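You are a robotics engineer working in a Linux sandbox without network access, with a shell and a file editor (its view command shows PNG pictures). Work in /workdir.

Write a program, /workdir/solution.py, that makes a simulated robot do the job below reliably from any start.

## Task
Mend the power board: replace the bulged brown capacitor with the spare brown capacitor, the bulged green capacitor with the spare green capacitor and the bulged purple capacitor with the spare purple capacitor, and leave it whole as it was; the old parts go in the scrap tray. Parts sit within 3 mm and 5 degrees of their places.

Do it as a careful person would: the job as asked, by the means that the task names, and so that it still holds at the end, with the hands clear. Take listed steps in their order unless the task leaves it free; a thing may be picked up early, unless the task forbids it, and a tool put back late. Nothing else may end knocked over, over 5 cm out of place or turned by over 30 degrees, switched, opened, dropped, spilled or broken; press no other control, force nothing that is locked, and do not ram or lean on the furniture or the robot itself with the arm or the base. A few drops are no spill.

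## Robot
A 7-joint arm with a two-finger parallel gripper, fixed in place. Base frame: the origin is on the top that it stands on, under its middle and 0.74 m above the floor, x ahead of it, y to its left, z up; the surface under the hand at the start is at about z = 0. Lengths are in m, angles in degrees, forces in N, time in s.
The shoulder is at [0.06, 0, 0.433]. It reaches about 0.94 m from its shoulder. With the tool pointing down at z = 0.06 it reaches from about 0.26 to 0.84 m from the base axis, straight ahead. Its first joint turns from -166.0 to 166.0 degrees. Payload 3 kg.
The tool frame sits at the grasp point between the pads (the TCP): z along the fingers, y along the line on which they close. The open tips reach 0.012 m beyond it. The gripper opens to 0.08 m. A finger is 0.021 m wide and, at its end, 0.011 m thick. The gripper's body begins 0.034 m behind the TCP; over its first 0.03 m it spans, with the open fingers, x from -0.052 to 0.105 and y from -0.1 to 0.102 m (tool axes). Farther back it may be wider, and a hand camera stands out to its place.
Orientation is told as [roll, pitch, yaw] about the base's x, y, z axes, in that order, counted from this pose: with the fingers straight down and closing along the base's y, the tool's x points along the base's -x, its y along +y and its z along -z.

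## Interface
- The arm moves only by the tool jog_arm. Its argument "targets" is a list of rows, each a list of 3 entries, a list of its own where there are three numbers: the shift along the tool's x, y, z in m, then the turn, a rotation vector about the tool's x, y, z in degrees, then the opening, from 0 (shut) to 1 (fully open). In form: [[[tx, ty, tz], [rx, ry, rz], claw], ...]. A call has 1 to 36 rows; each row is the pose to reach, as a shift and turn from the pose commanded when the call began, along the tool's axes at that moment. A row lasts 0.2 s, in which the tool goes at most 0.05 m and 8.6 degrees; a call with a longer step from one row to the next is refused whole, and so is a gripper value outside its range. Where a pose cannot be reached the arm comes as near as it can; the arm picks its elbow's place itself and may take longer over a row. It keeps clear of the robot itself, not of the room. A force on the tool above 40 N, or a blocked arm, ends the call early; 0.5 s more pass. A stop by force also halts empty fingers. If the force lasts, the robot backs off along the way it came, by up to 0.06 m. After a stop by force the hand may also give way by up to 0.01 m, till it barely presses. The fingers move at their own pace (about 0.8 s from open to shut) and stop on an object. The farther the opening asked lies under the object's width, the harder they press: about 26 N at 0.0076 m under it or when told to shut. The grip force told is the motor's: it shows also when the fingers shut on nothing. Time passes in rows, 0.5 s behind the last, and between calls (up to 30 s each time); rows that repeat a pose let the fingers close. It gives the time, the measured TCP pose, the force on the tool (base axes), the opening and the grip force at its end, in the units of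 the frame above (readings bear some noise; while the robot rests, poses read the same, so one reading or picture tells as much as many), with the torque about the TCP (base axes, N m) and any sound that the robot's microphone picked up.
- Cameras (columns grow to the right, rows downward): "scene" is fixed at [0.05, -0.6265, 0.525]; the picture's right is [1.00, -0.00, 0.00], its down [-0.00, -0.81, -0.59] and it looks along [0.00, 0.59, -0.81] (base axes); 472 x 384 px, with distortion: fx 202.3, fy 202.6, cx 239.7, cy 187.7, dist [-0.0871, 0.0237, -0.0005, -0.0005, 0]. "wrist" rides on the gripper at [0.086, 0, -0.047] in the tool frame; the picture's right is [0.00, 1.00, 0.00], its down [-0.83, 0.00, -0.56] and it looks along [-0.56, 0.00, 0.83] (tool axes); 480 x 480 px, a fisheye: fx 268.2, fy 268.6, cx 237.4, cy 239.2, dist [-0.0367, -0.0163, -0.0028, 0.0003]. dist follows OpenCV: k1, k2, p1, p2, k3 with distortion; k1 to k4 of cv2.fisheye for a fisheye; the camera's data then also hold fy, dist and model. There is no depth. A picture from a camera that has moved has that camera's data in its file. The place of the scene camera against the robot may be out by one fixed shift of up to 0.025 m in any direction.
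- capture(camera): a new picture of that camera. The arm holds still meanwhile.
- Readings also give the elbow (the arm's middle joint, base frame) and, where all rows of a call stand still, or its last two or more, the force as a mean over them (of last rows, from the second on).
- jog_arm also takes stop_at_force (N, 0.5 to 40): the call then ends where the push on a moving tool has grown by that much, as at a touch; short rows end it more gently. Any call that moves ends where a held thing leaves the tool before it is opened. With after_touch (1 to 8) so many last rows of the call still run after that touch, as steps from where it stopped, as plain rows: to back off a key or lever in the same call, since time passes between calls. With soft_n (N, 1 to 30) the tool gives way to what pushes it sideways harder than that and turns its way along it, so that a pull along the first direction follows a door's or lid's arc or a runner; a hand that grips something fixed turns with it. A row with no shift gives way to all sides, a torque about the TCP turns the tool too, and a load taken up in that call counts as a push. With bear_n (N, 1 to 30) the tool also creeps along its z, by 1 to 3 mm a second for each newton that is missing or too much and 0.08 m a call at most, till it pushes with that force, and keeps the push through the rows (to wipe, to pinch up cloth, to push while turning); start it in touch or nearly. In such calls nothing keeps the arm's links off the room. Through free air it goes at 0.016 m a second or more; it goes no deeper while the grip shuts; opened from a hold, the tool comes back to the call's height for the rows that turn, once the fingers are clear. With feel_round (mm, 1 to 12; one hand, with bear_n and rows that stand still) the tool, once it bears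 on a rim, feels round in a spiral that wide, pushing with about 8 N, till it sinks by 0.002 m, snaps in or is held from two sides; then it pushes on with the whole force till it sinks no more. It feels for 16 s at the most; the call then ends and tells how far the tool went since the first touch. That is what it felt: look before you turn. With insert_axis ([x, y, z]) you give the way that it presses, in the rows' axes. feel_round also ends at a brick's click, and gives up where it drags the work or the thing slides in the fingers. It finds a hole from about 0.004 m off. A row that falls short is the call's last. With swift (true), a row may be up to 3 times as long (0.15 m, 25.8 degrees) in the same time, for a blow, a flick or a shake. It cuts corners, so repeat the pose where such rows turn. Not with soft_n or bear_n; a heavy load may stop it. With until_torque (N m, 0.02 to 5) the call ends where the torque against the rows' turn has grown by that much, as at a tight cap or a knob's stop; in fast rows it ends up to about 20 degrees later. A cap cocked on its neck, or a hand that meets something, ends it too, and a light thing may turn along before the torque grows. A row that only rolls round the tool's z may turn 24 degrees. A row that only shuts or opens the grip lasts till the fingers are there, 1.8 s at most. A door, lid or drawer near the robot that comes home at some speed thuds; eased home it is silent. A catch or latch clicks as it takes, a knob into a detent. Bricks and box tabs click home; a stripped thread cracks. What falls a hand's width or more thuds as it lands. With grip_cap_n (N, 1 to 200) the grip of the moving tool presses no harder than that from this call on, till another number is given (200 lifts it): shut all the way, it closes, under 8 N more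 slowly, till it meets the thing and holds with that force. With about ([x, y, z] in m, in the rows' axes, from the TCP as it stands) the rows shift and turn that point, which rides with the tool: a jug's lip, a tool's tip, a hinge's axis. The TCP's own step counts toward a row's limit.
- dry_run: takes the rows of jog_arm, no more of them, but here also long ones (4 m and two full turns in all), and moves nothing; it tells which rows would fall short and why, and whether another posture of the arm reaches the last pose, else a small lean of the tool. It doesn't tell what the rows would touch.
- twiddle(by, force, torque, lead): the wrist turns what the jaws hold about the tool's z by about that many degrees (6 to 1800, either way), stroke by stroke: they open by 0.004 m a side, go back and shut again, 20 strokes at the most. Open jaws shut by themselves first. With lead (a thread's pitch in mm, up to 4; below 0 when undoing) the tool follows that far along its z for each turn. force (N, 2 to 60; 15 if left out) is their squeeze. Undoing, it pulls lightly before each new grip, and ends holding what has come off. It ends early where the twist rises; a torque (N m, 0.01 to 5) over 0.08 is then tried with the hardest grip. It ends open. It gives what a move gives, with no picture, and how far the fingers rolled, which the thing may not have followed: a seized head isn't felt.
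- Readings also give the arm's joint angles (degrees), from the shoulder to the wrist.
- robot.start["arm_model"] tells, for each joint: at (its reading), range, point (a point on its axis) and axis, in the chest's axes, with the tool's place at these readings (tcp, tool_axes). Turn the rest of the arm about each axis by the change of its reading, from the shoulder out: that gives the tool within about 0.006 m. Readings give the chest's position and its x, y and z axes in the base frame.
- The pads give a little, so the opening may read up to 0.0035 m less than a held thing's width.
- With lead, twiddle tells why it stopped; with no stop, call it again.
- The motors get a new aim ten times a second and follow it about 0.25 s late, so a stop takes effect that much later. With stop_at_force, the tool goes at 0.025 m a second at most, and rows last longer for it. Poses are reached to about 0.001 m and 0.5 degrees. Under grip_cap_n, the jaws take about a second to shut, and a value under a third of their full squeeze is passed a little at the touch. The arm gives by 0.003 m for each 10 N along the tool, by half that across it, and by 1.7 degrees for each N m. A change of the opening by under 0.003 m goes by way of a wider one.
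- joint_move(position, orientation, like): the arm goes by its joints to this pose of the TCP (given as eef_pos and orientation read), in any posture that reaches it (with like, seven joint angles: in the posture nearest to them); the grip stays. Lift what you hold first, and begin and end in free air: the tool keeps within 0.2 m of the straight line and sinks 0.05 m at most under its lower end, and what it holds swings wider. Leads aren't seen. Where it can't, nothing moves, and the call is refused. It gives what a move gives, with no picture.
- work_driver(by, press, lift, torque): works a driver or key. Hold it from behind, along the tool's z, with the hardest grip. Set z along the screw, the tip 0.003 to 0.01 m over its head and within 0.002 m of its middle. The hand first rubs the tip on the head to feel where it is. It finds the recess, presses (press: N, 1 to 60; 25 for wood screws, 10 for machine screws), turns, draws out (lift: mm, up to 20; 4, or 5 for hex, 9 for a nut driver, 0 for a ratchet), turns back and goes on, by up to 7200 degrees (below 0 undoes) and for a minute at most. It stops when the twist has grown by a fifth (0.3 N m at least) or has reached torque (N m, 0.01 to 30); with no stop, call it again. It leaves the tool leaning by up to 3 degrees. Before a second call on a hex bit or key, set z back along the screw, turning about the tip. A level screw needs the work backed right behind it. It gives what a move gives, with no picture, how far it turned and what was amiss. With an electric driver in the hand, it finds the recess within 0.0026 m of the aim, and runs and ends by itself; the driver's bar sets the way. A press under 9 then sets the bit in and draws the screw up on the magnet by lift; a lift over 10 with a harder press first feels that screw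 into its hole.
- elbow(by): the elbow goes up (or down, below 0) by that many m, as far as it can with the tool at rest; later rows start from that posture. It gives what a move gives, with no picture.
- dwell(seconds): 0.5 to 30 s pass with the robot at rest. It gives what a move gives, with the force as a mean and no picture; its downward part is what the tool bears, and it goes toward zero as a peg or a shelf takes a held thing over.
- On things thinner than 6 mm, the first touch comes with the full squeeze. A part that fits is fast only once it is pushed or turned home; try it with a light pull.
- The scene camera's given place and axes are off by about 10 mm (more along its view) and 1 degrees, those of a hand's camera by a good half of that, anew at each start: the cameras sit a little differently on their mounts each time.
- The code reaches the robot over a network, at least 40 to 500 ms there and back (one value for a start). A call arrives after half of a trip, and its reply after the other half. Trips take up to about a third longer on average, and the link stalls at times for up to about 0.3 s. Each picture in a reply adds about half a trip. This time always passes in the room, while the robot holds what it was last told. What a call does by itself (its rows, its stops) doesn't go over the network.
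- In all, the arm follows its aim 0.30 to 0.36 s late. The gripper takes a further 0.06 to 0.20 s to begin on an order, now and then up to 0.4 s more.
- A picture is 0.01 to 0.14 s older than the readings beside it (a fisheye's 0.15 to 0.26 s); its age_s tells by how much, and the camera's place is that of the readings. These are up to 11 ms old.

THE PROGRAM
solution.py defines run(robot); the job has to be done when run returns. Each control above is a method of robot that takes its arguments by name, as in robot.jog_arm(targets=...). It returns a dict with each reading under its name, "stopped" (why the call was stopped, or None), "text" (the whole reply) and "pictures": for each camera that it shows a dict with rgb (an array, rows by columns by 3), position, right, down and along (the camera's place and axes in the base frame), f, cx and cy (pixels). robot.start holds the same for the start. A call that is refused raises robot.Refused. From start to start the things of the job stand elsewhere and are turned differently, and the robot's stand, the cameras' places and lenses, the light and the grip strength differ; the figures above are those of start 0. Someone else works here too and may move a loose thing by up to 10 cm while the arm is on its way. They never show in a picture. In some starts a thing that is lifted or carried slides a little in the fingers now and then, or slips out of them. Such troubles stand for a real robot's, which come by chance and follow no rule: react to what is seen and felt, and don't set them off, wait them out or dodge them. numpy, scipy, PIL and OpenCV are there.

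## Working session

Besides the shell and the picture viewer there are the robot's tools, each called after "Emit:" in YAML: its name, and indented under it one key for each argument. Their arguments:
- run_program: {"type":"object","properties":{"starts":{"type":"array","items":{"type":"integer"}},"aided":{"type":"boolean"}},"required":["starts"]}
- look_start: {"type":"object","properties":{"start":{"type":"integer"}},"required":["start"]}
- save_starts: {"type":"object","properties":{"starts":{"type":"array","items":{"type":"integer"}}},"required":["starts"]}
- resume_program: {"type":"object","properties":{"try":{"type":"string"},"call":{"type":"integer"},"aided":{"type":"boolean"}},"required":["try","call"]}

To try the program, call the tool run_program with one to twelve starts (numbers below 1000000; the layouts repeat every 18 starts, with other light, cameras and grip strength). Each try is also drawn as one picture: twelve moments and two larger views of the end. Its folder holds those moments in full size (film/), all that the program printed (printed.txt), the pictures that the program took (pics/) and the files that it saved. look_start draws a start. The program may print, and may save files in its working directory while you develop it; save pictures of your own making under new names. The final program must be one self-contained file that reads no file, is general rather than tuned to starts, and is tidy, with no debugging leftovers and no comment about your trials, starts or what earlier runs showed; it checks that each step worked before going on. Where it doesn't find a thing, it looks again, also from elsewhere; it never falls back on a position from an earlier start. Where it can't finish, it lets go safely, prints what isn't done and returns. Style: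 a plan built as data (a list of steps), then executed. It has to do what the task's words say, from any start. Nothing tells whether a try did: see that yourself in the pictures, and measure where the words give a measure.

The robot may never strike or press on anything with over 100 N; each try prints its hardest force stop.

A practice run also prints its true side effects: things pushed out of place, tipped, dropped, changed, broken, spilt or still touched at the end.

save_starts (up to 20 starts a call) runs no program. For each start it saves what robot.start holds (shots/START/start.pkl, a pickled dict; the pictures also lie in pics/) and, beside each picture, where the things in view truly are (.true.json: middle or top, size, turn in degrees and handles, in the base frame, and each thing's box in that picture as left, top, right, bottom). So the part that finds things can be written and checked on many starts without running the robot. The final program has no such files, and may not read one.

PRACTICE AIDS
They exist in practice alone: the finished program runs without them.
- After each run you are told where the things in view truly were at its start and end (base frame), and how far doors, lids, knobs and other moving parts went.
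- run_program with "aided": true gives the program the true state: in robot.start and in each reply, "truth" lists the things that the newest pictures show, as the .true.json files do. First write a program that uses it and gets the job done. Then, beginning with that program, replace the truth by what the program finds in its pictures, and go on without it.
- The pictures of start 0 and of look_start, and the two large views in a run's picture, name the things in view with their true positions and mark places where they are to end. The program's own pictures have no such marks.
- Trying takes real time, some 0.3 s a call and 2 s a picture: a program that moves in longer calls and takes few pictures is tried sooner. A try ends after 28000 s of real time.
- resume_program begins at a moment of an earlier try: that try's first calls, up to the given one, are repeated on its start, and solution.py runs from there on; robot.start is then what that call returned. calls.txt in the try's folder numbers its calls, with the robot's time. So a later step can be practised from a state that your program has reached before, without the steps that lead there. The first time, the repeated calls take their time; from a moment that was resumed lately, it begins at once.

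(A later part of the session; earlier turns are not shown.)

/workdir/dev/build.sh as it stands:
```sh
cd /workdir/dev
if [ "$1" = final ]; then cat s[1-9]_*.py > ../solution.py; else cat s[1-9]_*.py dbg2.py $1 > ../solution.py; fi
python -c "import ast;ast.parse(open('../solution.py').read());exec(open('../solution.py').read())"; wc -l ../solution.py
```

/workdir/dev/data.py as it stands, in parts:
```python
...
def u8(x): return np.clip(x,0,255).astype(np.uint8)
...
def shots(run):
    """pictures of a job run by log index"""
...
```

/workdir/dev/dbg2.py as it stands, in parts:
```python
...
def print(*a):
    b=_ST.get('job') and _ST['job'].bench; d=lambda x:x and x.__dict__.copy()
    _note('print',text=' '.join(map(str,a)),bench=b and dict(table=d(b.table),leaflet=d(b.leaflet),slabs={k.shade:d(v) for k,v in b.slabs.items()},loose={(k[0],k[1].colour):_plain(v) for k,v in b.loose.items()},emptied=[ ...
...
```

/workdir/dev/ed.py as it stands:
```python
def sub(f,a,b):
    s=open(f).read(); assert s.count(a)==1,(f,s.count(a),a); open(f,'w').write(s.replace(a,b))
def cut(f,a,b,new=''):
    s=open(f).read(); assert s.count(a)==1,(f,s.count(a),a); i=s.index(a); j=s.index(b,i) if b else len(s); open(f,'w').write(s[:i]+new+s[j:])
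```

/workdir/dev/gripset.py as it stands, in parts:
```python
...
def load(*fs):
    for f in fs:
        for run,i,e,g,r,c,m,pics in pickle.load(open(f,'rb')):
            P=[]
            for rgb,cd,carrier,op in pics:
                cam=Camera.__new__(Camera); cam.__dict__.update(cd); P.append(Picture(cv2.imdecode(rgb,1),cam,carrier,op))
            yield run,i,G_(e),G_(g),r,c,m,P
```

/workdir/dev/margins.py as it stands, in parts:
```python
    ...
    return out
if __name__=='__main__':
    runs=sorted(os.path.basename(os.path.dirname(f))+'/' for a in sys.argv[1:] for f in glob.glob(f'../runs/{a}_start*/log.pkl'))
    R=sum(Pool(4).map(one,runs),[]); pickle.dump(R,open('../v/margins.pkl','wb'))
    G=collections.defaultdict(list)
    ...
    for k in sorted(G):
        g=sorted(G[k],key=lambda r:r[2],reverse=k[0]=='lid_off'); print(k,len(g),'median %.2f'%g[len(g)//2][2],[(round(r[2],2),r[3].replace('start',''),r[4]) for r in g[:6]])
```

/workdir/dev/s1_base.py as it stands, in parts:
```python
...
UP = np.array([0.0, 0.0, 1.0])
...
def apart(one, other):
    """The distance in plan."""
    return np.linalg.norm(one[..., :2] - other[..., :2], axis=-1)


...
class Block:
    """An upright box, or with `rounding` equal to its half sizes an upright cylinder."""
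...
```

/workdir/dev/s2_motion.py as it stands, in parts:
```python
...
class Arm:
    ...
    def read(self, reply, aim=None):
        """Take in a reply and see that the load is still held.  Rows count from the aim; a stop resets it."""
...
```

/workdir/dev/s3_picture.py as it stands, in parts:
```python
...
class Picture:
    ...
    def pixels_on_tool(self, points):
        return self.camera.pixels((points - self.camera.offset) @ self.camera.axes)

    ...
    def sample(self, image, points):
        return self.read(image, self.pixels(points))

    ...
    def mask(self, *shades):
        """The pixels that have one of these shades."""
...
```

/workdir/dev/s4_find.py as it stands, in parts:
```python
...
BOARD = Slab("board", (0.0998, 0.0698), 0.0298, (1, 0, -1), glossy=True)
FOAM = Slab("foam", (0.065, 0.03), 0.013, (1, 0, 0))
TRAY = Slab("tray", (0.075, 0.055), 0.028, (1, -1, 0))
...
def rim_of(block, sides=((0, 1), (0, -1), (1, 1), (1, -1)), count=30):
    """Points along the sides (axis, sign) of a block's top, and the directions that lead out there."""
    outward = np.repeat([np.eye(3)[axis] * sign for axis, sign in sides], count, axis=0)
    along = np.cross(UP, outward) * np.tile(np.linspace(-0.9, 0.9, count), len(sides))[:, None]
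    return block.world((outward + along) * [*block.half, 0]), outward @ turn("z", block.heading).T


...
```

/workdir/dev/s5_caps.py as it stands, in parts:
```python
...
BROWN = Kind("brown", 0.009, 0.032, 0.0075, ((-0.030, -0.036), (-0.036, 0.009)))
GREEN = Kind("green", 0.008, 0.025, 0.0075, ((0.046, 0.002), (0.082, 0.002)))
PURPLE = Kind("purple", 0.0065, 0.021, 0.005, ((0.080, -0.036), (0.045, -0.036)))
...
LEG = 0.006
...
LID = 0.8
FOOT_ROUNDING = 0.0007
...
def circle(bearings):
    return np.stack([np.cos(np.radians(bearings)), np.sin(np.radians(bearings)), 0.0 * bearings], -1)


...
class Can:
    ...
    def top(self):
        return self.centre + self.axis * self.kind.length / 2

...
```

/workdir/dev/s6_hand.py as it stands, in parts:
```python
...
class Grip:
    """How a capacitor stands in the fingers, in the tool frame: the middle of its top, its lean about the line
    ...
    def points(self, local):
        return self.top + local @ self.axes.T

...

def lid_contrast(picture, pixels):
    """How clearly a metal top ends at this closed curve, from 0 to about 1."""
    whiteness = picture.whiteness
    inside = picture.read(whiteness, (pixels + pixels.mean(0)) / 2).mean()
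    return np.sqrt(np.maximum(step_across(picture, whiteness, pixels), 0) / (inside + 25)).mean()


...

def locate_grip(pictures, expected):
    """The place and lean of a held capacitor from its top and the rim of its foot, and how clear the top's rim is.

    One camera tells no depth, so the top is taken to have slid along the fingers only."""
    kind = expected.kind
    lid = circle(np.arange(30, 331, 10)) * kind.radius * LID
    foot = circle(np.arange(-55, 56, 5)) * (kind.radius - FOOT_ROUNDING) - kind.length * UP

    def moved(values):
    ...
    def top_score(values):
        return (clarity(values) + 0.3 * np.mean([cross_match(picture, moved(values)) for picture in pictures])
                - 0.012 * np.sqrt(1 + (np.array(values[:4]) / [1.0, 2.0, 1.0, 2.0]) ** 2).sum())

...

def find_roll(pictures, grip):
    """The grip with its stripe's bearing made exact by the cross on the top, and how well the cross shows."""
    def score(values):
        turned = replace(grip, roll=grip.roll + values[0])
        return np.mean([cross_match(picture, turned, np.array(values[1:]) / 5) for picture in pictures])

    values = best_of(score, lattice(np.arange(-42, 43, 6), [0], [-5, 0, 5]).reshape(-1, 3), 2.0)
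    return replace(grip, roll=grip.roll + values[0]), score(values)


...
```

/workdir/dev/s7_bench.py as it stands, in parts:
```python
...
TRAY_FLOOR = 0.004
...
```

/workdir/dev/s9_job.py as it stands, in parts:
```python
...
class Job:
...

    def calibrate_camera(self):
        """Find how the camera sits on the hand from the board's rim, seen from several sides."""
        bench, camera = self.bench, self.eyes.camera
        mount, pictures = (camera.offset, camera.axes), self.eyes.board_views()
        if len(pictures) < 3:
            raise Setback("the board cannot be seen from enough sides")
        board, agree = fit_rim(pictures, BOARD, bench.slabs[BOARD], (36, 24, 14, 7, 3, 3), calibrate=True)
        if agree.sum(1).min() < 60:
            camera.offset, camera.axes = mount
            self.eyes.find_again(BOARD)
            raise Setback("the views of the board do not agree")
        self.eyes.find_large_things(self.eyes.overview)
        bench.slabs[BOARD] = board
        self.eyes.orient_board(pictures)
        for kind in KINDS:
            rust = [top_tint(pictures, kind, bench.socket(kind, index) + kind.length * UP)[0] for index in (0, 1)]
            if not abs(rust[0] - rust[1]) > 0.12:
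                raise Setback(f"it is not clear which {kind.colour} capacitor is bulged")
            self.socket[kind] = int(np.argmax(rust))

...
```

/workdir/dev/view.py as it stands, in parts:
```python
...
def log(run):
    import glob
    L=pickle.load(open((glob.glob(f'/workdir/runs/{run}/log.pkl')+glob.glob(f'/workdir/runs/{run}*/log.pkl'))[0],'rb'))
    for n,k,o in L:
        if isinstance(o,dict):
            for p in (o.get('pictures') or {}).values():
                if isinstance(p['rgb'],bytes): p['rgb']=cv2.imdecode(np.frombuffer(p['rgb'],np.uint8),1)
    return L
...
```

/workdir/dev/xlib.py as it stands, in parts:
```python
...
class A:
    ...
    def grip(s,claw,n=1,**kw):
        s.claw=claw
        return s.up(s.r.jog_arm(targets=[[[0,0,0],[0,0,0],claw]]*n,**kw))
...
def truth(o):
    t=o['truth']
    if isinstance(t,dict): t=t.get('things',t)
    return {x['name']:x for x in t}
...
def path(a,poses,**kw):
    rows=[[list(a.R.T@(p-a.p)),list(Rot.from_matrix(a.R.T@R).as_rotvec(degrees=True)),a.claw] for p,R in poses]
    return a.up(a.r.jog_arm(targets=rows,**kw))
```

```bash
cd /workdir/dev; cat > t.py <<'E'
from data import *
import sys
for run,a,b in (('047_start1028/',225,316),('047_start1033/',225,316)):
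    L=log(run); print('####',run)
    for i in range(a,b):
        n,k,o=L[i]
        if n=='note' and k['tag'] in('enter','print'): print(i,k.get('name') or k.get('text'))
        elif n=='joint_move': print(i,(np.array(k['position'])*1000).round(),np.round(k['orientation']),np.round(k['like']).astype(int),'REFUSED' if isinstance(o,str) else np.round(o['joint angles']).astype(int))
        elif n=='jog_arm': print(i,'jog',(np.array(o['eef_pos'])*1000).round(),np.round(o['joint angles']).astype(int))
print(L[0][2]['arm_model']['range'])
E
python t.py | cut -c1-170 | awk 'NR<75 || /####/ || /^\[\[/'
```

```text
#### 047_start1028/
225 [ 282. -186.  103.] [ -0. -20. 155.] [ -47   18    6  159  -19   23 -178] [ -47   18    6  159  -19   23 -178]
226 [ 244. -203.   73.] [ 39. -20.  66.] [ -52   32    4  143   -4   49 -117] [ -51   32    3  143   -3   48 -118]
227 [ 241. -192.   66.] [63. 28.  9.] [-56  45   1 128  11  74 -57] [-56  45   0 128  12  74 -57]
228 [ 271. -196.   77.] [ 47.  90. -40.] [-61  58  -1 113  26  99   4] [-60  58  -2 112  27  99   3]
229 [ 261. -189.   47.] [  0.  90. -87.] [-61  62  -1 111  26  97   2] [-61  62  -1 111  26  97   2]
234 jog [ 261. -189.   32.] [-62  65  -2 110  28  96   2]
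235 jog [ 261. -189.   12.] [-62  68  -1 107  28  95   1]
237 jog [ 261. -189.   13.] [-62  68  -1 107  28  95   1]
238 jog [ 262. -189.   13.] [-62  68  -1 107  28  95   2]
239 jog [ 262. -190.   53.] [-62  61  -2 112  28  96   2]
244 turn_spare_for_socket
246 seat_spare
247 plug
249 [ 318. -232.  206.] [ 13.  90. -78.] [-61  42  -1 115  32 110  11] [-60  42  -1 115  32 110  11]
250 [ 289. -231.  184.] [-32.  45. -69.] [-44  23   4 133 -11  78  24] [-41  22   2 133 -10  77  23]
251 [ 410. -187.  226.] [-34.   9. -13.] [-27   3   9 150 -53  45  37] [-26   3   7 150 -53  45  36]
252 [475. -42. 253.] [-27. -17.  33.] [ -17   -2    3  153 -109    7   65] [ -22   -2    8  153 -109    7   65]
253 [292.  16. 265.] [ 2. -8. 65.] [  -6   -7   -3  156 -164  -31   93] REFUSED
254 [399.  22. 254.] [-14. -17.  51.] [ -14   -4    3  155 -137  -12   79] [ -22   -5    9  156 -132  -12   74]
255 [292.  16. 265.] [ 2. -8. 65.] [  -6   -7   -3  156 -164  -31   93] [  -8   -7    0  157 -163  -30   92]
256 [264. -31. 104.] [-0.  0. 79.] [ -26   22    2  159 -143    1   39] REFUSED
257 [295.  -4. 182.] [-1. -7. 72.] [ -17    7    1  158 -153  -15   66] [ -13    7   -4  158 -150  -15   62]
258 [264. -31. 104.] [-0.  0. 79.] [ -26   22    2  159 -143    1   39] REFUSED
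259 [283. -20. 141.] [-1. -3. 75.] [ -19   14   -1  159 -146   -7   51] [ -20   15   -1  159 -148   -7   52]
260 [264. -31. 104.] [-0.  0. 79.] [ -26   22    2  159 -143    1   39] REFUSED
261 [290. -27. 152.] [-1. -2. 77.] [   1   14  -21  158 -143  -11   47] [  -2   14  -16  156 -151  -11   56]
262 [264. -31. 104.] [-0.  0. 79.] [ -26   22    2  159 -143    1   39] REFUSED
263 [277. -32. 126.] [-0. -1. 78.] [ -14   18   -7  158 -147   -5   48] [ -14   18   -7  158 -145   -5   45]
264 [264. -31. 104.] [-0.  0. 79.] [ -26   22    2  159 -143    1   39] REFUSED
265 [270. -32. 114.] [-0. -0. 79.] [ -20   20   -3  159 -144   -2   42] [ -19   20   -3  158 -146   -2   46]
266 [264. -31. 104.] [-0.  0. 79.] [ -26   22    2  159 -143    1   39] REFUSED
267 [274. -33. 139.] [-0.  0. 79.] [  -3   15  -19  160 -140   -7   39] [  -3   15  -18  159 -143   -8   44]
268 [264. -31. 104.] [-0.  0. 79.] [ -26   22    2  159 -143    1   39] REFUSED
269 [267. -35. 120.] [ 0.  1. 79.] [ -14   18   -8  159 -143   -3   42] [ -16   18   -8  160 -138   -3   35]
270 [264. -31. 104.] [-0.  0. 79.] [ -26   22    2  159 -143    1   39] REFUSED
271 [265. -34. 112.] [ 0.  0. 79.] [ -21   20   -3  160 -141   -1   37] REFUSED
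272 [264. -31. 104.] [-0.  0. 79.] [ -32   21    5  161 -136    3   30] REFUSED
273 [265. -34. 111.] [ 0.  0. 79.] [ -24   20   -1  161 -137    0   33] REFUSED
274 [266. -35. 115.] [ 0.  1. 79.] [ -20   19   -5  160 -138   -1   34] [ -19   19   -5  160 -139   -2   36]
275 [265. -34. 111.] [ 0.  0. 79.] [ -24   20   -1  161 -137    0   33] REFUSED
276 [272. -35. 139.] [ 0.  0. 79.] [   0   14  -25  163 -129   -7   25] [   0   15  -24  161 -135   -8   33]
277 [264. -31. 104.] [-0.  0. 79.] [ -32   21    5  161 -136    3   30] REFUSED
278 [264. -36. 119.] [ 1.  1. 79.] [ -16   18   -9  161 -136   -2   31] REFUSED
279 [267. -36. 128.] [ 1.  1. 79.] [  -8   16  -16  161 -135   -5   32] [  -8   17  -16  161 -134   -5   31]
280 [264. -36. 119.] [ 1.  1. 79.] [ -16   18   -9  161 -136   -2   31] REFUSED
281 [273. -37. 144.] [ 1.  1. 79.] [  12   15  -37  162 -129  -10   26] [   9   15  -32  160 -135  -10   34]
282 [264. -31. 104.] [-0.  0. 79.] [ -32   21    5  161 -136    3   30] REFUSED
283 [263. -39. 120.] [ 1.  1. 80.] [ -12   18  -13  161 -136   -4   32] [ -14   18  -12  161 -134   -3   30]
284 [264. -31. 104.] [-0.  0. 79.] [ -32   21    5  161 -136    3   30] REFUSED
285 [261. -36. 111.] [ 1.  1. 79.] [ -23   20   -3  161 -135    0   30] REFUSED
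286 [264. -31. 104.] [-0.  0. 79.] [ -35   21    7  162 -134    4   26] REFUSED
287 [261. -36. 110.] [ 1.  1. 79.] [ -25   20   -2  161 -134    0   28] REFUSED
288 [261. -38. 115.] [ 1.  1. 79.] [ -19   19   -7  161 -134   -1   29] REFUSED
289 [276. -38. 140.] [ 1.  1. 79.] [  11   16  -37  163 -122  -10   17] [   8   16  -32  161 -131  -10   29]
290 [285. -40. 170.] [ 1.  1. 79.] [  34   15  -55  158 -139  -18   41] [  35   16  -56  159 -138  -18   39]
291 [270. -32. 134.] [-0.  0. 79.] [ -18   13  -11  166 -119   -3   11] [ -19   13  -10  166 -118   -3   10]
292 [264. -31. 104.] [-0.  0. 79.] [ -35   21    7  162 -134    4   26] REFUSED
293 [263. -34. 118.] [ 1.  1. 79.] [ -27   17   -1  164 -126    1   18] REFUSED
294 [266. -34. 126.] [ 1.  0. 79.] [ -23   15   -6  165 -122   -1   14] [ -24   15   -6  165 -122   -1   14]
295 [263. -34. 118.] [ 1.  1. 79.] [ -27   17   -1  164 -126    1   18] REFUSED
296 the arm finds no clear way there
297 recover
299 take_spare
300 stand_spare_up
301 turn_spare_for_socket
302 stand_in_foam
304 [ 434. -104.  115.] [-5. 13. 85.] [-21  22  -2 148 -84  10 -24] [-19  22  -3 148 -84  10 -24]
305 [ 554. -133.  125.] [ 0. 15. 90.] [-17  29   2 131 -46  22 -63] [-18  29   2 131 -46  22 -62]
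#### 047_start1033/
227 jog [ 288. -188.   32.] [-61  66   0 107  29  97   4]
228 jog [ 289. -189.   12.] [-61  69   0 104  29  96   4]
230 jog [ 289. -189.   12.] [-60  69   0 104  29  96   4]
231 jog [ 289. -189.   12.] [-60  69   0 104  29  96   4]
[[-164.0, 164.0], [-99.0, 99.0], [-164.0, 164.0], [6.0, 174.0], [-164.0, 164.0], [-33.0, 179.0], [-209.0, 119.0]]
```

```bash
cd /workdir/dev; python tr.py 047_start1024/ 189 250 | grep -v "fit_rim\|dry" | cut -c1-170
```

```text
189 == lay_at_edge ()
191   c111 t168 joint  [587.9 -58.4  66. ] [  10    7 -164] F [ 0.5 -0.1 -0.7] op16.5  
192   c112 t170 joint  [526.6 -40.2  58.4] [  11    5 -127] F [ 0.2  0.3 -0.2] op16.5  
193   c113 t172 joint  [408.6 -78.1  58.3] [  0   0 -90] F [-0.4 -0.5 -0.1] op16.5  
196   capture
197     track_edge [0.  1.6 0. ]
198   c117 t176 jog_a  [409.4 -76.9  32.9] [  0   0 -91] F [-0.3  0.  -0.6] op16.5  
199   c118 t178 jog_a {'stop_at_force': 3.0} [409.  -76.1  14.4] [  0   0 -91] F [-0.2 -0.1  0.7] op16.5  stopped in row 6: the force on the tool changed by as much as wa
200   c119 t180 jog_a  [409.1 -76.1  14.4] [  0   0 -91] F [-0.6  0.  -0.7] op26.4  
201   c120 t182 jog_a  [410.3 -77.3  59.3] [  0   0 -90] F [-0.6 -0.3 -0.2] op26.4  
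202 == take_by_top ((spare brown))
203 == find_stripe ((spare brown))
205   c122 t185 joint  [530.8 -59.   77.8] [   8    9 -151] F [0.4 0.5 0. ] op26.4  
206   c123 t188 joint  [ 533.5 -140.4   90.7] [  1   8 146] F [-0.4 -0.3 -0.6] op26.4  
207   c124 t191 joint  [ 436.7 -153.1   82.8] [-3 -5 86] F [ 0.6  0.1 -0.3] op26.4  
208   c125 t194 joint  [376.6 -87.7  81.3] [  0 -20  25] F [ 0.4 -0.3  0.3] op26.4  
210   capture
212   c129 t199 joint  [432.9 -86.6  82. ] [ -5 -21  92] F [-0.2  0.4 -0.5] op26.4  
213   c130 t202 joint  [439.  -93.8  81.5] [  0 -20 154] F [ 0.   1.  -0.1] op26.4  
215   capture
216     fit_can (can(brown [413.1 -73.    5.9] -93) -0.145)
217 >>> the spare brown capacitor does not show from its sides
218 == recover ()
220   c134 t207 jog_a  [439.  -93.6 100. ] [  0 -20 154] F [ 0.8 -0.2 -0.1] op26.4  
221 == take_spare (brown)
222 == pick_up ((spare brown))
223 == inspect ((spare brown) [409.2 -76.    9. ])
225   c136 t210 joint  [433.5 -71.1  98.4] [ 21 -10 116] F [-0.4  0.1  0.1] op26.4  
226   c137 t212 joint  [430.7 -56.4  98.4] [24 15 85] F [-0.3  0.1 -0.6] op26.4  
227   c138 t215 joint  [433.3 -47.3 100.4] [ 0 34 45] F [ 0.  -0.1 -1. ] op26.4  
229   capture
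231   c142 t220 joint  [427.2 -27.2  89.3] [0 5 0] F [-0.6 -0.9  0.4] op26.4  
233   capture
234     fit_can (can(brown [427.3 -28.5   9.7] 82) 0.78)
236   c145 t223 jog_a  [427.2 -27.   89.2] [0 5 0] F [-1.1  0.1  0.5] op26.4  
238   c147 t227 joint  [427.3 -28.7  59.5] [ 0  0 83] F [-0.1 -1.4 -0.2] op26.4  
241   capture
242     fit_can (can(brown [427.5 -28.6   9.7] -98) 0.576)
243   c151 t231 jog_a  [428.3 -28.6  45.5] [ 0  0 82] F [-0.4  0.   0.3] op26.4  
244   c152 t233 jog_a {'stop_at_force': 4.0} [427.6 -27.9  15.4] [ 0  0 82] F [-0.1  0.1  0.2] op26.4  
245   c153 t235 jog_a  [427.5 -28.   15.4] [ 0  0 82] F [-0.5  0.   1. ] op16.4  
246   c154 t237 jog_a  [428.  -29.5  60. ] [ 0  0 82] F [ 0.2  0.2 -0.7] op16.4  
247 == stand_spare_up (brown)
248 == lay_at_edge ()
250   c156 t240 joint  [409.4 -75.8  59.1] [ 0  0 90] F [ 0.  -0.1  0.7] op16.4  
```

```bash
cd /workdir/dev; cat > margins2.py <<'E'
from data import *
import sys, collections
from multiprocessing import Pool
SL=dict(board=BOARD,foam=FOAM,tray=TRAY)
def one(run):
    G=shots(run); L=G.log; out=[]; step=None; tints=[]; last=None
    for i,(n,k,o) in enumerate(L):
        if n!='note': continue
        if k['tag']=='enter': step=k['name']
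        if k['tag']=='print' and step=='calibrate_camera' and len(tints)>=18:
            t=tints[-18:]
            out.append(('orient_margin',abs(sum(x[1]>-0.42 for x in t[:6])-sum(x[1]>-0.42 for x in t[6:12])),run,i))
            for j,c in enumerate(('brown','green','purple')): out.append(('rust_'+c,abs(t[12+2*j][0]-t[13+2*j][0]),run,i))
            out.append(('standing_tint',min(x[1] for x in t[12:]),run,i)); tints=[]
        if k['tag']=='result':
            nm,a,v=k['name'],k['args'],k['value']
            if nm=='top_tint':
                if step=='calibrate_camera': tints.append(v)
                else: out.append(('-sound_tint',-v[0],run,i))
            elif nm=='fit_rim':
                last=v
                if len(a)>3 and len(a[3])==6: out.append(('calib_agree',v[1].sum(1).min(),run,i))
            elif nm=='track_edge': out.append(('-edge_shift',-np.linalg.norm(v)*1000,run,i))
            elif nm=='track':
                p=G[a[1][1]]; b=Block(**v[1]); slab=SL[a[0]]
                if slab is TRAY:
                    floor=replace(b,half=np.array(TRAY.half)-0.008,top=TRAY_FLOOR); out.append(('-tray_mat',-p.sample(p.mask('mat'),rim_of(floor)[0]).mean(),run,i))
                else:
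                    pts,ow=rim_of(b); astray=(p.sample(p.mask(slab.shade),pts+0.007*ow)+p.sample(p.mask('mat'),pts-0.005*ow)).sum()
                    out+=[('agree_'+a[0],last[1].sum(),run,i),('-astray_'+a[0],-astray,run,i),('-shift_'+a[0],-apart(b.centre,a[2]['centre'])*1000,run,i)]
    return out
if __name__=='__main__':
    runs=sorted(os.path.basename(os.path.dirname(f))+'/' for a in sys.argv[1:] for f in glob.glob(f'../runs/{a}_start*/log.pkl'))
    R=sum(Pool(4).map(one,runs),[]); G=collections.defaultdict(list)
    for r in R: G[r[0]].append(r)
    for k in sorted(G):
        g=sorted(G[k],key=lambda r:r[1]); print(k,len(g),'median %.2f'%g[len(g)//2][1],[(round(float(r[1]),2),r[2].replace('start',''),r[3]) for r in g[:4]])
E
python margins2.py 047; python margins.py 047 | cut -c1-200; python evc.py 047
```

```text
-astray_board 228 median -0.00 [(-6.65, '047_1033/', 824), (-5.59, '047_1033/', 616), (-5.0, '047_1025/', 314), (-4.69, '047_1025/', 149)]
-astray_foam 71 median -0.00 [(-0.0, '047_1020/', 397), (-0.0, '047_1020/', 577), (-0.0, '047_1020/', 591), (-0.0, '047_1020/', 600)]
-edge_shift 35 median -1.17 [(-6.01, '047_1025/', 198), (-2.74, '047_1037/', 586), (-2.59, '047_1037/', 366), (-2.11, '047_1028/', 200)]
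-shift_board 228 median -0.28 [(-2.45, '047_1023/', 657), (-2.23, '047_1025/', 352), (-1.69, '047_1023/', 290), (-1.57, '047_1025/', 566)]
-shift_foam 71 median -0.48 [(-4.52, '047_1033/', 323), (-4.52, '047_1020/', 397), (-4.1, '047_1025/', 471), (-3.77, '047_1028/', 507)]
-sound_tint 72 median 0.06 [(0.04, '047_1024/', 804), (0.04, '047_1024/', 800), (0.05, '047_1036/', 491), (0.05, '047_1036/', 695)]
-tray_mat 36 median -0.00 [(-0.0, '047_1020/', 165), (-0.0, '047_1020/', 337), (-0.0, '047_1020/', 483), (-0.0, '047_1021/', 161)]
agree_board 228 median 71.00 [(33.0, '047_1026/', 475), (35.0, '047_1033/', 393), (35.0, '047_1036/', 682), (37.0, '047_1028/', 601)]
agree_foam 71 median 60.00 [(50.0, '047_1024/', 706), (50.0, '047_1031/', 667), (51.0, '047_1020/', 600), (51.0, '047_1024/', 489)]
calib_agree 12 median 94.00 [(87.0, '047_1031/', 66), (87.0, '047_1033/', 55), (89.0, '047_1025/', 56), (92.0, '047_1037/', 64)]
orient_margin 12 median 6.00 [(6.0, '047_1020/', 95), (6.0, '047_1021/', 88), (6.0, '047_1022/', 87), (6.0, '047_1023/', 87)]
rust_brown 12 median 0.32 [(0.25, '047_1033/', 87), (0.27, '047_1025/', 88), (0.29, '047_1031/', 98), (0.29, '047_1037/', 95)]
rust_green 12 median 0.34 [(0.28, '047_1033/', 87), (0.29, '047_1025/', 88), (0.32, '047_1021/', 88), (0.32, '047_1020/', 95)]
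rust_purple 12 median 0.28 [(0.19, '047_1033/', 87), (0.26, '047_1021/', 88), (0.26, '047_1025/', 88), (0.27, '047_1036/', 90)]
standing_tint 12 median -0.28 [(-0.31, '047_1036/', 90), (-0.29, '047_1021/', 88), (-0.28, '047_1023/', 87), (-0.28, '047_1031/', 98)]
('find_roll', 'brown') 45 median 0.88 [(0.57, '047_1025/', 316), (0.58, '047_1025/', 321), (0.6, '047_1025/', 302), (0.83, '047_1037/', 244), (0.84, '047_1023/', 235), (0.84, '047_1023/', 260)]
('find_roll', 'green') 66 median 0.88 [(0.44, '047_1028/', 513), (0.62, '047_1024/', 540), (0.65, '047_1024/', 545), (0.81, '047_1037/', 487), (0.82, '047_1037/', 492), (0.83, '047_1022/', 497)]
('find_roll', 'purple') 66 median 0.88 [(0.45, '047_1033/', 822), (0.57, '047_1033/', 817), (0.58, '047_1033/', 806), (0.65, '047_1036/', 628), (0.66, '047_1036/', 633), (0.78, '047_1036/', 675)]
('holes', 'board') 72 median 0.86 [(0.62, '047_1036/', 683), (0.64, '047_1025/', 690), (0.66, '047_1020/', 474), (0.7, '047_1020/', 284), (0.7, '047_1020/', 155), (0.73, '047_1020/', 648)]
('holes', 'foam') 161 median 0.32 [(0.15, '047_1033/', 313), (0.18, '047_1033/', 758), (0.18, '047_1033/', 539), (0.19, '047_1028/', 527), (0.2, '047_1020/', 581), (0.2, '047_1025/', 250)]
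('lid_con', 'brown') 24 median 0.58 [(np.float32(0.47), '047_1024/', 331), (np.float32(0.49), '047_1036/', 275), (np.float32(0.52), '047_1026/', 269), (np.float32(0.53), '047_1022/', 300), (np.float32
('lid_con', 'green') 24 median 0.56 [(np.float32(0.45), '047_1026/', 487), (np.float32(0.48), '047_1028/', 613), (np.float32(0.52), '047_1033/', 628), (np.float32(0.53), '047_1024/', 799), (np.float32
('lid_con', 'purple') 24 median 0.57 [(np.float32(0.46), '047_1036/', 694), (np.float32(0.47), '047_1023/', 628), (np.float32(0.47), '047_1024/', 764), (np.float32(0.51), '047_1020/', 659), (np.float3
('lid_off', 'brown') 24 median 0.95 [(np.float64(1.54), '047_1025/', 739), (np.float64(1.47), '047_1037/', 282), (np.float64(1.29), '047_1028/', 408), (np.float64(1.16), '047_1022/', 300), (np.float64
('lid_off', 'green') 24 median 0.55 [(np.float64(1.81), '047_1033/', 628), (np.float64(1.33), '047_1020/', 437), (np.float64(1.32), '047_1021/', 505), (np.float64(1.3), '047_1037/', 506), (np.float64(
('lid_off', 'purple') 24 median 0.79 [(np.float64(1.37), '047_1028/', 825), (np.float64(1.33), '047_1037/', 716), (np.float64(1.27), '047_1022/', 724), (np.float64(1.21), '047_1021/', 657), (np.float6
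('locate_grip', 'brown') 45 median 0.60 [(0.49, '047_1033/', 329), (0.5, '047_1033/', 324), (0.52, '047_1025/', 301), (0.52, '047_1033/', 385), (0.53, '047_1033/', 390), (0.54, '047_1033/', 235)]
('locate_grip', 'green') 66 median 0.55 [(0.36, '047_1021/', 428), (0.37, '047_1021/', 433), (0.46, '047_1021/', 471), (0.47, '047_1037/', 472), (0.47, '047_1033/', 613), (0.48, '047_1026/', 454)]
('locate_grip', 'purple') 66 median 0.55 [(0.28, '047_1033/', 821), (0.3, '047_1024/', 744), (0.3, '047_1024/', 749), (0.41, '047_1037/', 684), (0.42, '047_1026/', 661), (0.43, '047_1022/', 692)]
brown lying 37 new [0.52 0.56 0.58 0.7 ] old [0.52 0.56 0.58 0.7 ] shift [0. 0. 0. 0.]
brown standing 3 new [0.74 0.74 0.75 0.81] old [0.74 0.74 0.75 0.81] shift [0. 0. 0. 0.]
green lying 30 new [0.52 0.52 0.58 0.72] old [0.52 0.52 0.58 0.72] shift [0. 0. 0. 0.]
green standing 14 new [0.46 0.47 0.49 0.55] old [0.46 0.47 0.49 0.55] shift [0. 0. 0. 0.]
purple lying 36 new [0.46 0.55 0.6  0.69] old [0.46 0.55 0.6  0.69] shift [0. 0. 0. 0.]
purple standing 10 new [0.55 0.55 0.56 0.72] old [0.55 0.55 0.56 0.72] shift [0. 0. 0. 0.]
gone [(0.0, 85), (-0.15, 5)]
```

```bash
cd /workdir/dev; cat > weak.py <<'E'
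from data import *
R=pickle.load(open('../v/margins.pkl','rb')); KK=dict(brown=BROWN,green=GREEN,purple=PURPLE)
g=sorted([r for r in R if r[0]=='find_roll'],key=lambda r:r[2])[:9]+sorted([r for r in R if r[0]=='locate_grip'],key=lambda r:r[2])[:6]; ims=[]
for r in g:
    G=shots(r[3]); i=r[4]+(r[0]=='locate_grip'); k=G.log[i][1]; p=G[k['args'][0][-1][1]]; v=k['value'][0]; grip=Grip(KK[v['kind']],v['top'],v['lean'],v['roll'])
    x,y=p.pixels_on_tool(grip.top).astype(int); y-=15; S=3; im=cv2.resize(u8(p.rgb)[y-50:y+50,x-50:x+50],None,fx=S,fy=S,interpolation=cv2.INTER_CUBIC)
    pts=np.vstack([circle(np.arange(0,360,30))*grip.kind.radius*LID,circle(np.arange(45,360,90))*grip.kind.radius*0.6,circle(np.arange(-55,56,10)-grip.roll)*(grip.kind.radius-FOOT_ROUNDING)-grip.kind.length*UP])
    for q in p.pixels_on_tool(grip.points(pts)): cv2.circle(im,tuple(((q-[x-50,y-50]+.5)*S).astype(int)),1,(255,255,0),-1)
    cv2.putText(im,f'{r[3]} {i} m{k["value"][1]:.2f} c{G.log[i-1][1]["value"][1]:.2f}',(2,14),0,0.45,(255,255,255),1); cv2.putText(im,f'{(grip.top*1000).round(1)} l{grip.lean:.0f} r{grip.roll:.0f}',(2,294),0,0.45,(255,255,255),1); ims.append(im)
cv2.imwrite('../v/b.png',np.vstack([np.hstack(ims[i:i+5]) for i in range(0,15,5)])[...,::-1])
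E
python weak.py
```

```text
(no output)
```

View /workdir/v/b.png

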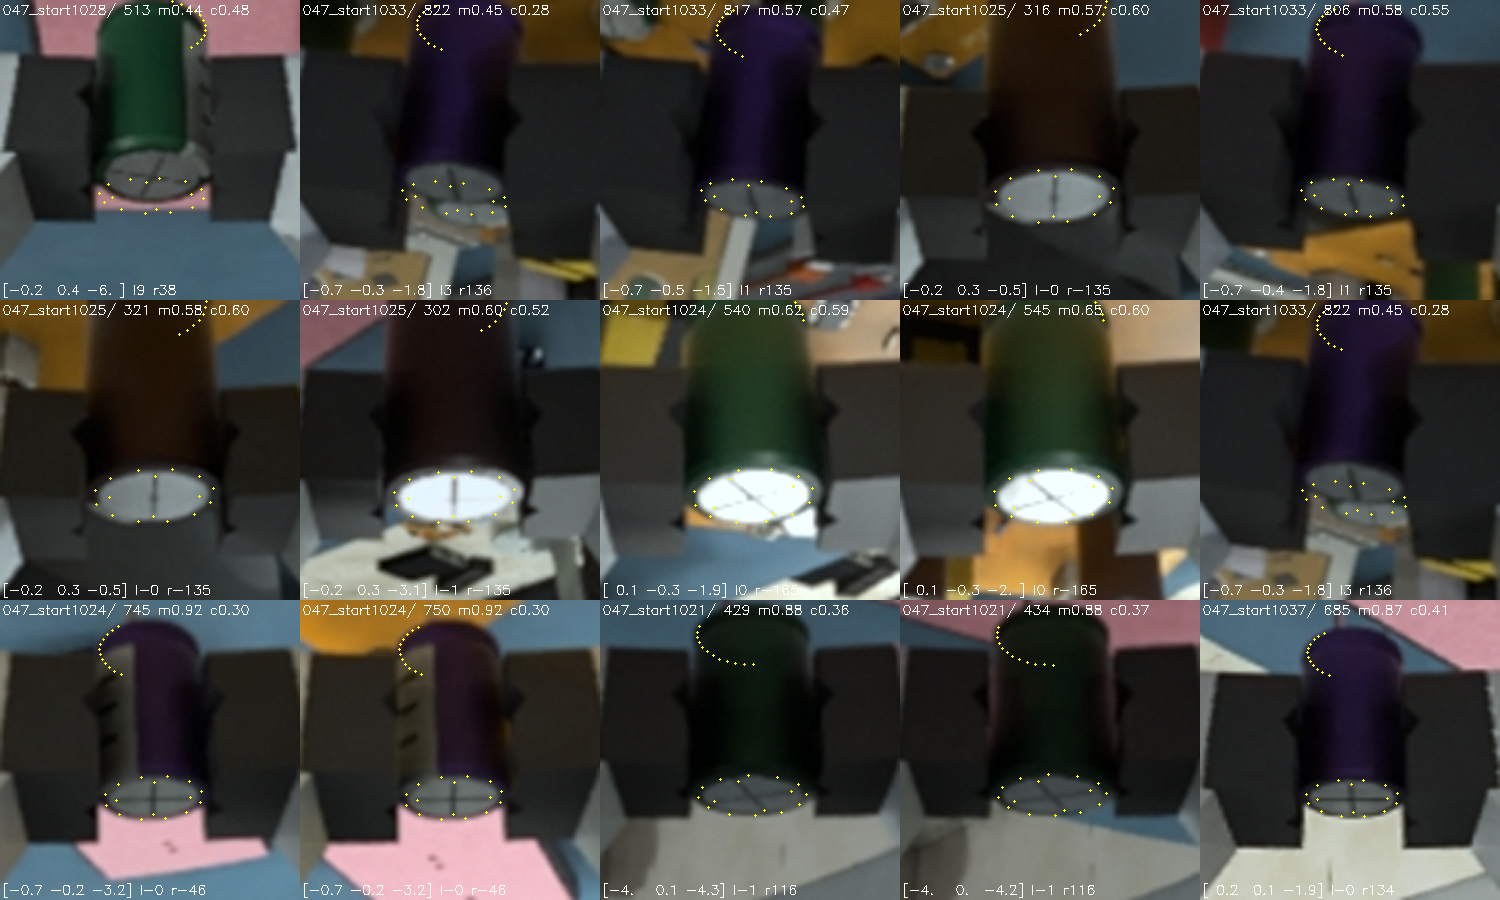

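```bash
cd /workdir/dev; cat > evg.py <<'E'
"""replay locate_grip with variants; error against truth where there is one"""
from data import *
from multiprocessing import Pool
import sys,re
KK=dict(brown=BROWN,green=GREEN,purple=PURPLE)
src=open('s6_hand.py').read(); src=src[src.index('def locate_grip'):src.index('def find_roll')]
V={}
for w in (0.3,0.6,1.0):
    g=dict(globals()); exec(src.replace('+ 0.3 * np.mean',f'+ {w} * np.mean'),g); V[w]=g['locate_grip']
def one(run):
    G=shots(run); out=[]
    for j,(n,k,o) in enumerate(G.log):
        if n=='note' and k.get('name')=='locate_grip':
            v=k['args'][1]; e=Grip(KK[v['kind']],v['top'],v['lean'],v['roll']); P=[G[p[1]] for p in k['args'][0]]; res=[]
            t=P[-1].truth.get(f'spare {v["kind"]} capacitor'); pos,ax=P[-1].carrier
            for w,f in V.items():
                g,c=f(P,e); g,m=find_roll(P,g); mid=g.points(-(g.kind.length+LEG)/2*UP)
                res.append((c,m,g.top[2]*1000,g.lean,g.roll,*(((np.array(t['centre'])-pos)@ax-mid)*1000 if t else [np.nan]*3)))
            out.append((run,j,v['kind'],len(P),np.array(res)))
    return out
if __name__=='__main__':
    runs=sorted(os.path.basename(os.path.dirname(f))+'/' for a in sys.argv[1:] for f in glob.glob(f'../runs/{a}_start*/log.pkl'))
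    R=sum(Pool(4).map(one,runs),[]); pickle.dump(R,open('../v/evg.pkl','wb')); A=np.array([r[4] for r in R])
    for i,w in enumerate(V):
        e=A[:,i,5:]; e=e-np.nanmedian(e,0); print(w,'match',np.percentile(A[:,i,1],[0,1,5,50]),'contrast',np.percentile(A[:,i,0],[0,1,5,50]),'|err| 50/90/99/100',np.nanpercentile(np.abs(e),[50,90,99,100],axis=0).T.round(1).tolist())
    for r in R:
        if np.ptp(r[4][:,2])>1 or np.ptp(r[4][:,3])>3 or np.ptp(r[4][:,4])>5: print(r[:4],r[4].round(1).tolist())
E
time python evg.py 041 042 046 047
```

```text
Still running in the background as job /tmp/bash_jobs.1000/1c72ed39810b (pid 9840).
```

```bash
cut -c1-330 /tmp/bash_jobs.1000/1c72ed39810b/stdout | head -30; cat /tmp/bash_jobs.1000/1c72ed39810b/stderr | tail -5; nproc
```

```text
0.3 match [0.445 0.561 0.668 0.875] contrast [0.282 0.367 0.435 0.567] |err| 50/90/99/100 [[0.3, 0.7, 1.2, 1.7], [0.3, 0.6, 0.9, 1.1], [0.3, 0.7, 1.0, 1.6]]
0.6 match [0.449 0.565 0.69  0.876] contrast [0.286 0.359 0.424 0.564] |err| 50/90/99/100 [[0.3, 0.7, 1.2, 1.7], [0.3, 0.6, 0.9, 1.1], [0.3, 0.7, 1.0, 1.6]]
1.0 match [0.449 0.572 0.689 0.876] contrast [0.285 0.353 0.417 0.562] |err| 50/90/99/100 [[0.3, 0.7, 1.2, 3.7], [0.3, 0.6, 0.9, 1.1], [0.3, 0.7, 1.0, 1.5]]
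('042_start34/', 602, 'purple', 1) [[0.5, 0.6, -2.5, 1.2, -45.6, -0.7, -0.6, -0.9], [0.5, 0.6, -2.5, 1.2, -45.6, -0.7, -0.6, -0.9], [0.3, 0.8, -2.0, 14.1, -46.2, -3.7, -0.6, -1.0]]
('047_start1028/', 512, 'green', 1) [[0.5, 0.4, -6.0, 9.1, 38.2, nan, nan, nan], [0.4, 0.9, -3.0, -1.4, 60.9, nan, nan, nan], [0.4, 0.9, -3.1, -1.1, 60.9, nan, nan, nan]]

real	15m8.445s
user	29m51.532s
sys	0m2.470s
2
```

```bash
cd /workdir/dev; python - <<'E'
import pickle,numpy as np
np.set_printoptions(precision=2,suppress=True)
R=pickle.load(open('../v/evg.pkl','rb'))
pairs=[(a,b) for a,b in zip(R,R[1:]) if a[0]==b[0] and b[3]==2]
for name,idx in(('first alone',0),('both',1)):
    e=np.array([p[idx][4][1,5:] for p in pairs]); e=e-np.nanmedian(e,0); print(name,len(e),np.nanpercentile(np.abs(e),[50,90,99,100],axis=0).T.tolist().__repr__()[:0],np.nanstd(e,0),np.nanmax(np.abs(e),0))
d=np.array([p[1][4][1,2:5]-p[0][4][1,2:5] for p in pairs]); print(np.percentile(np.abs(d),[50,90,99,100],axis=0).T)
E
```

```text
first alone 226  [0.48 0.35 0.45] [1.7  1.15 1.16]
both 226  [0.47 0.36 0.42] [1.28 0.93 1.56]
[[0.01 0.03 0.12 0.7 ]
 [0.11 0.55 1.61 2.58]
 [0.07 0.21 0.7  0.83]]
```

```bash
cd /workdir/dev; python - <<'E'
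from ed import *
sub('s6_hand.py','+ 0.3 * np.mean([cross_match','+ 0.6 * np.mean([cross_match')
E
sh build.sh
cat > evg2.py <<'E'
from data import *
from multiprocessing import Pool
import sys
KK=dict(brown=BROWN,green=GREEN,purple=PURPLE)
def one(run):
    G=shots(run); out=[]
    for j,(n,k,o) in enumerate(G.log):
        if n=='note' and k.get('name')=='locate_grip' and len(k['args'][0])==2:
            v=k['args'][1]; e=Grip(KK[v['kind']],v['top'],v['lean'],v['roll']); P=[G[p[1]] for p in k['args'][0]][-1:]
            t=P[-1].truth.get(f'spare {v["kind"]} capacitor'); pos,ax=P[-1].carrier
            g,c=locate_grip(P,e); g,m=find_roll(P,g); mid=g.points(-(g.kind.length+LEG)/2*UP)
            out.append((run,j,v['kind'],np.array((c,m,g.top[2]*1000,g.lean,g.roll,*(((np.array(t['centre'])-pos)@ax-mid)*1000 if t else [np.nan]*3)))))
    return out
if __name__=='__main__':
    runs=sorted(os.path.basename(os.path.dirname(f))+'/' for a in sys.argv[1:] for f in glob.glob(f'../runs/{a}_start*/log.pkl'))
    R=sum(Pool(2).map(one,runs),[]); A=np.array([r[3] for r in R]); e=A[:,5:]-np.nanmedian(A[:,5:],0)
    print(len(R),np.nanstd(e,0),np.nanmax(np.abs(e),0),'contrast',np.sort(A[:,0])[:5],'match',np.sort(A[:,1])[:5])
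    B={r[:2]:r[4][1] for r in pickle.load(open('../v/evg.pkl','rb'))}
    for r in R:
        d=r[3]-B[r[:2]]
        if abs(d[2])>0.5 or abs(d[3])>2 or abs(d[4])>2: print(r[:3],r[3].round(1),B[r[:2]].round(1))
E
(python evg2.py 041 042 046 047 > ../v/evg2.txt 2>&1 &)
```

```text
2033 ../solution.py
```

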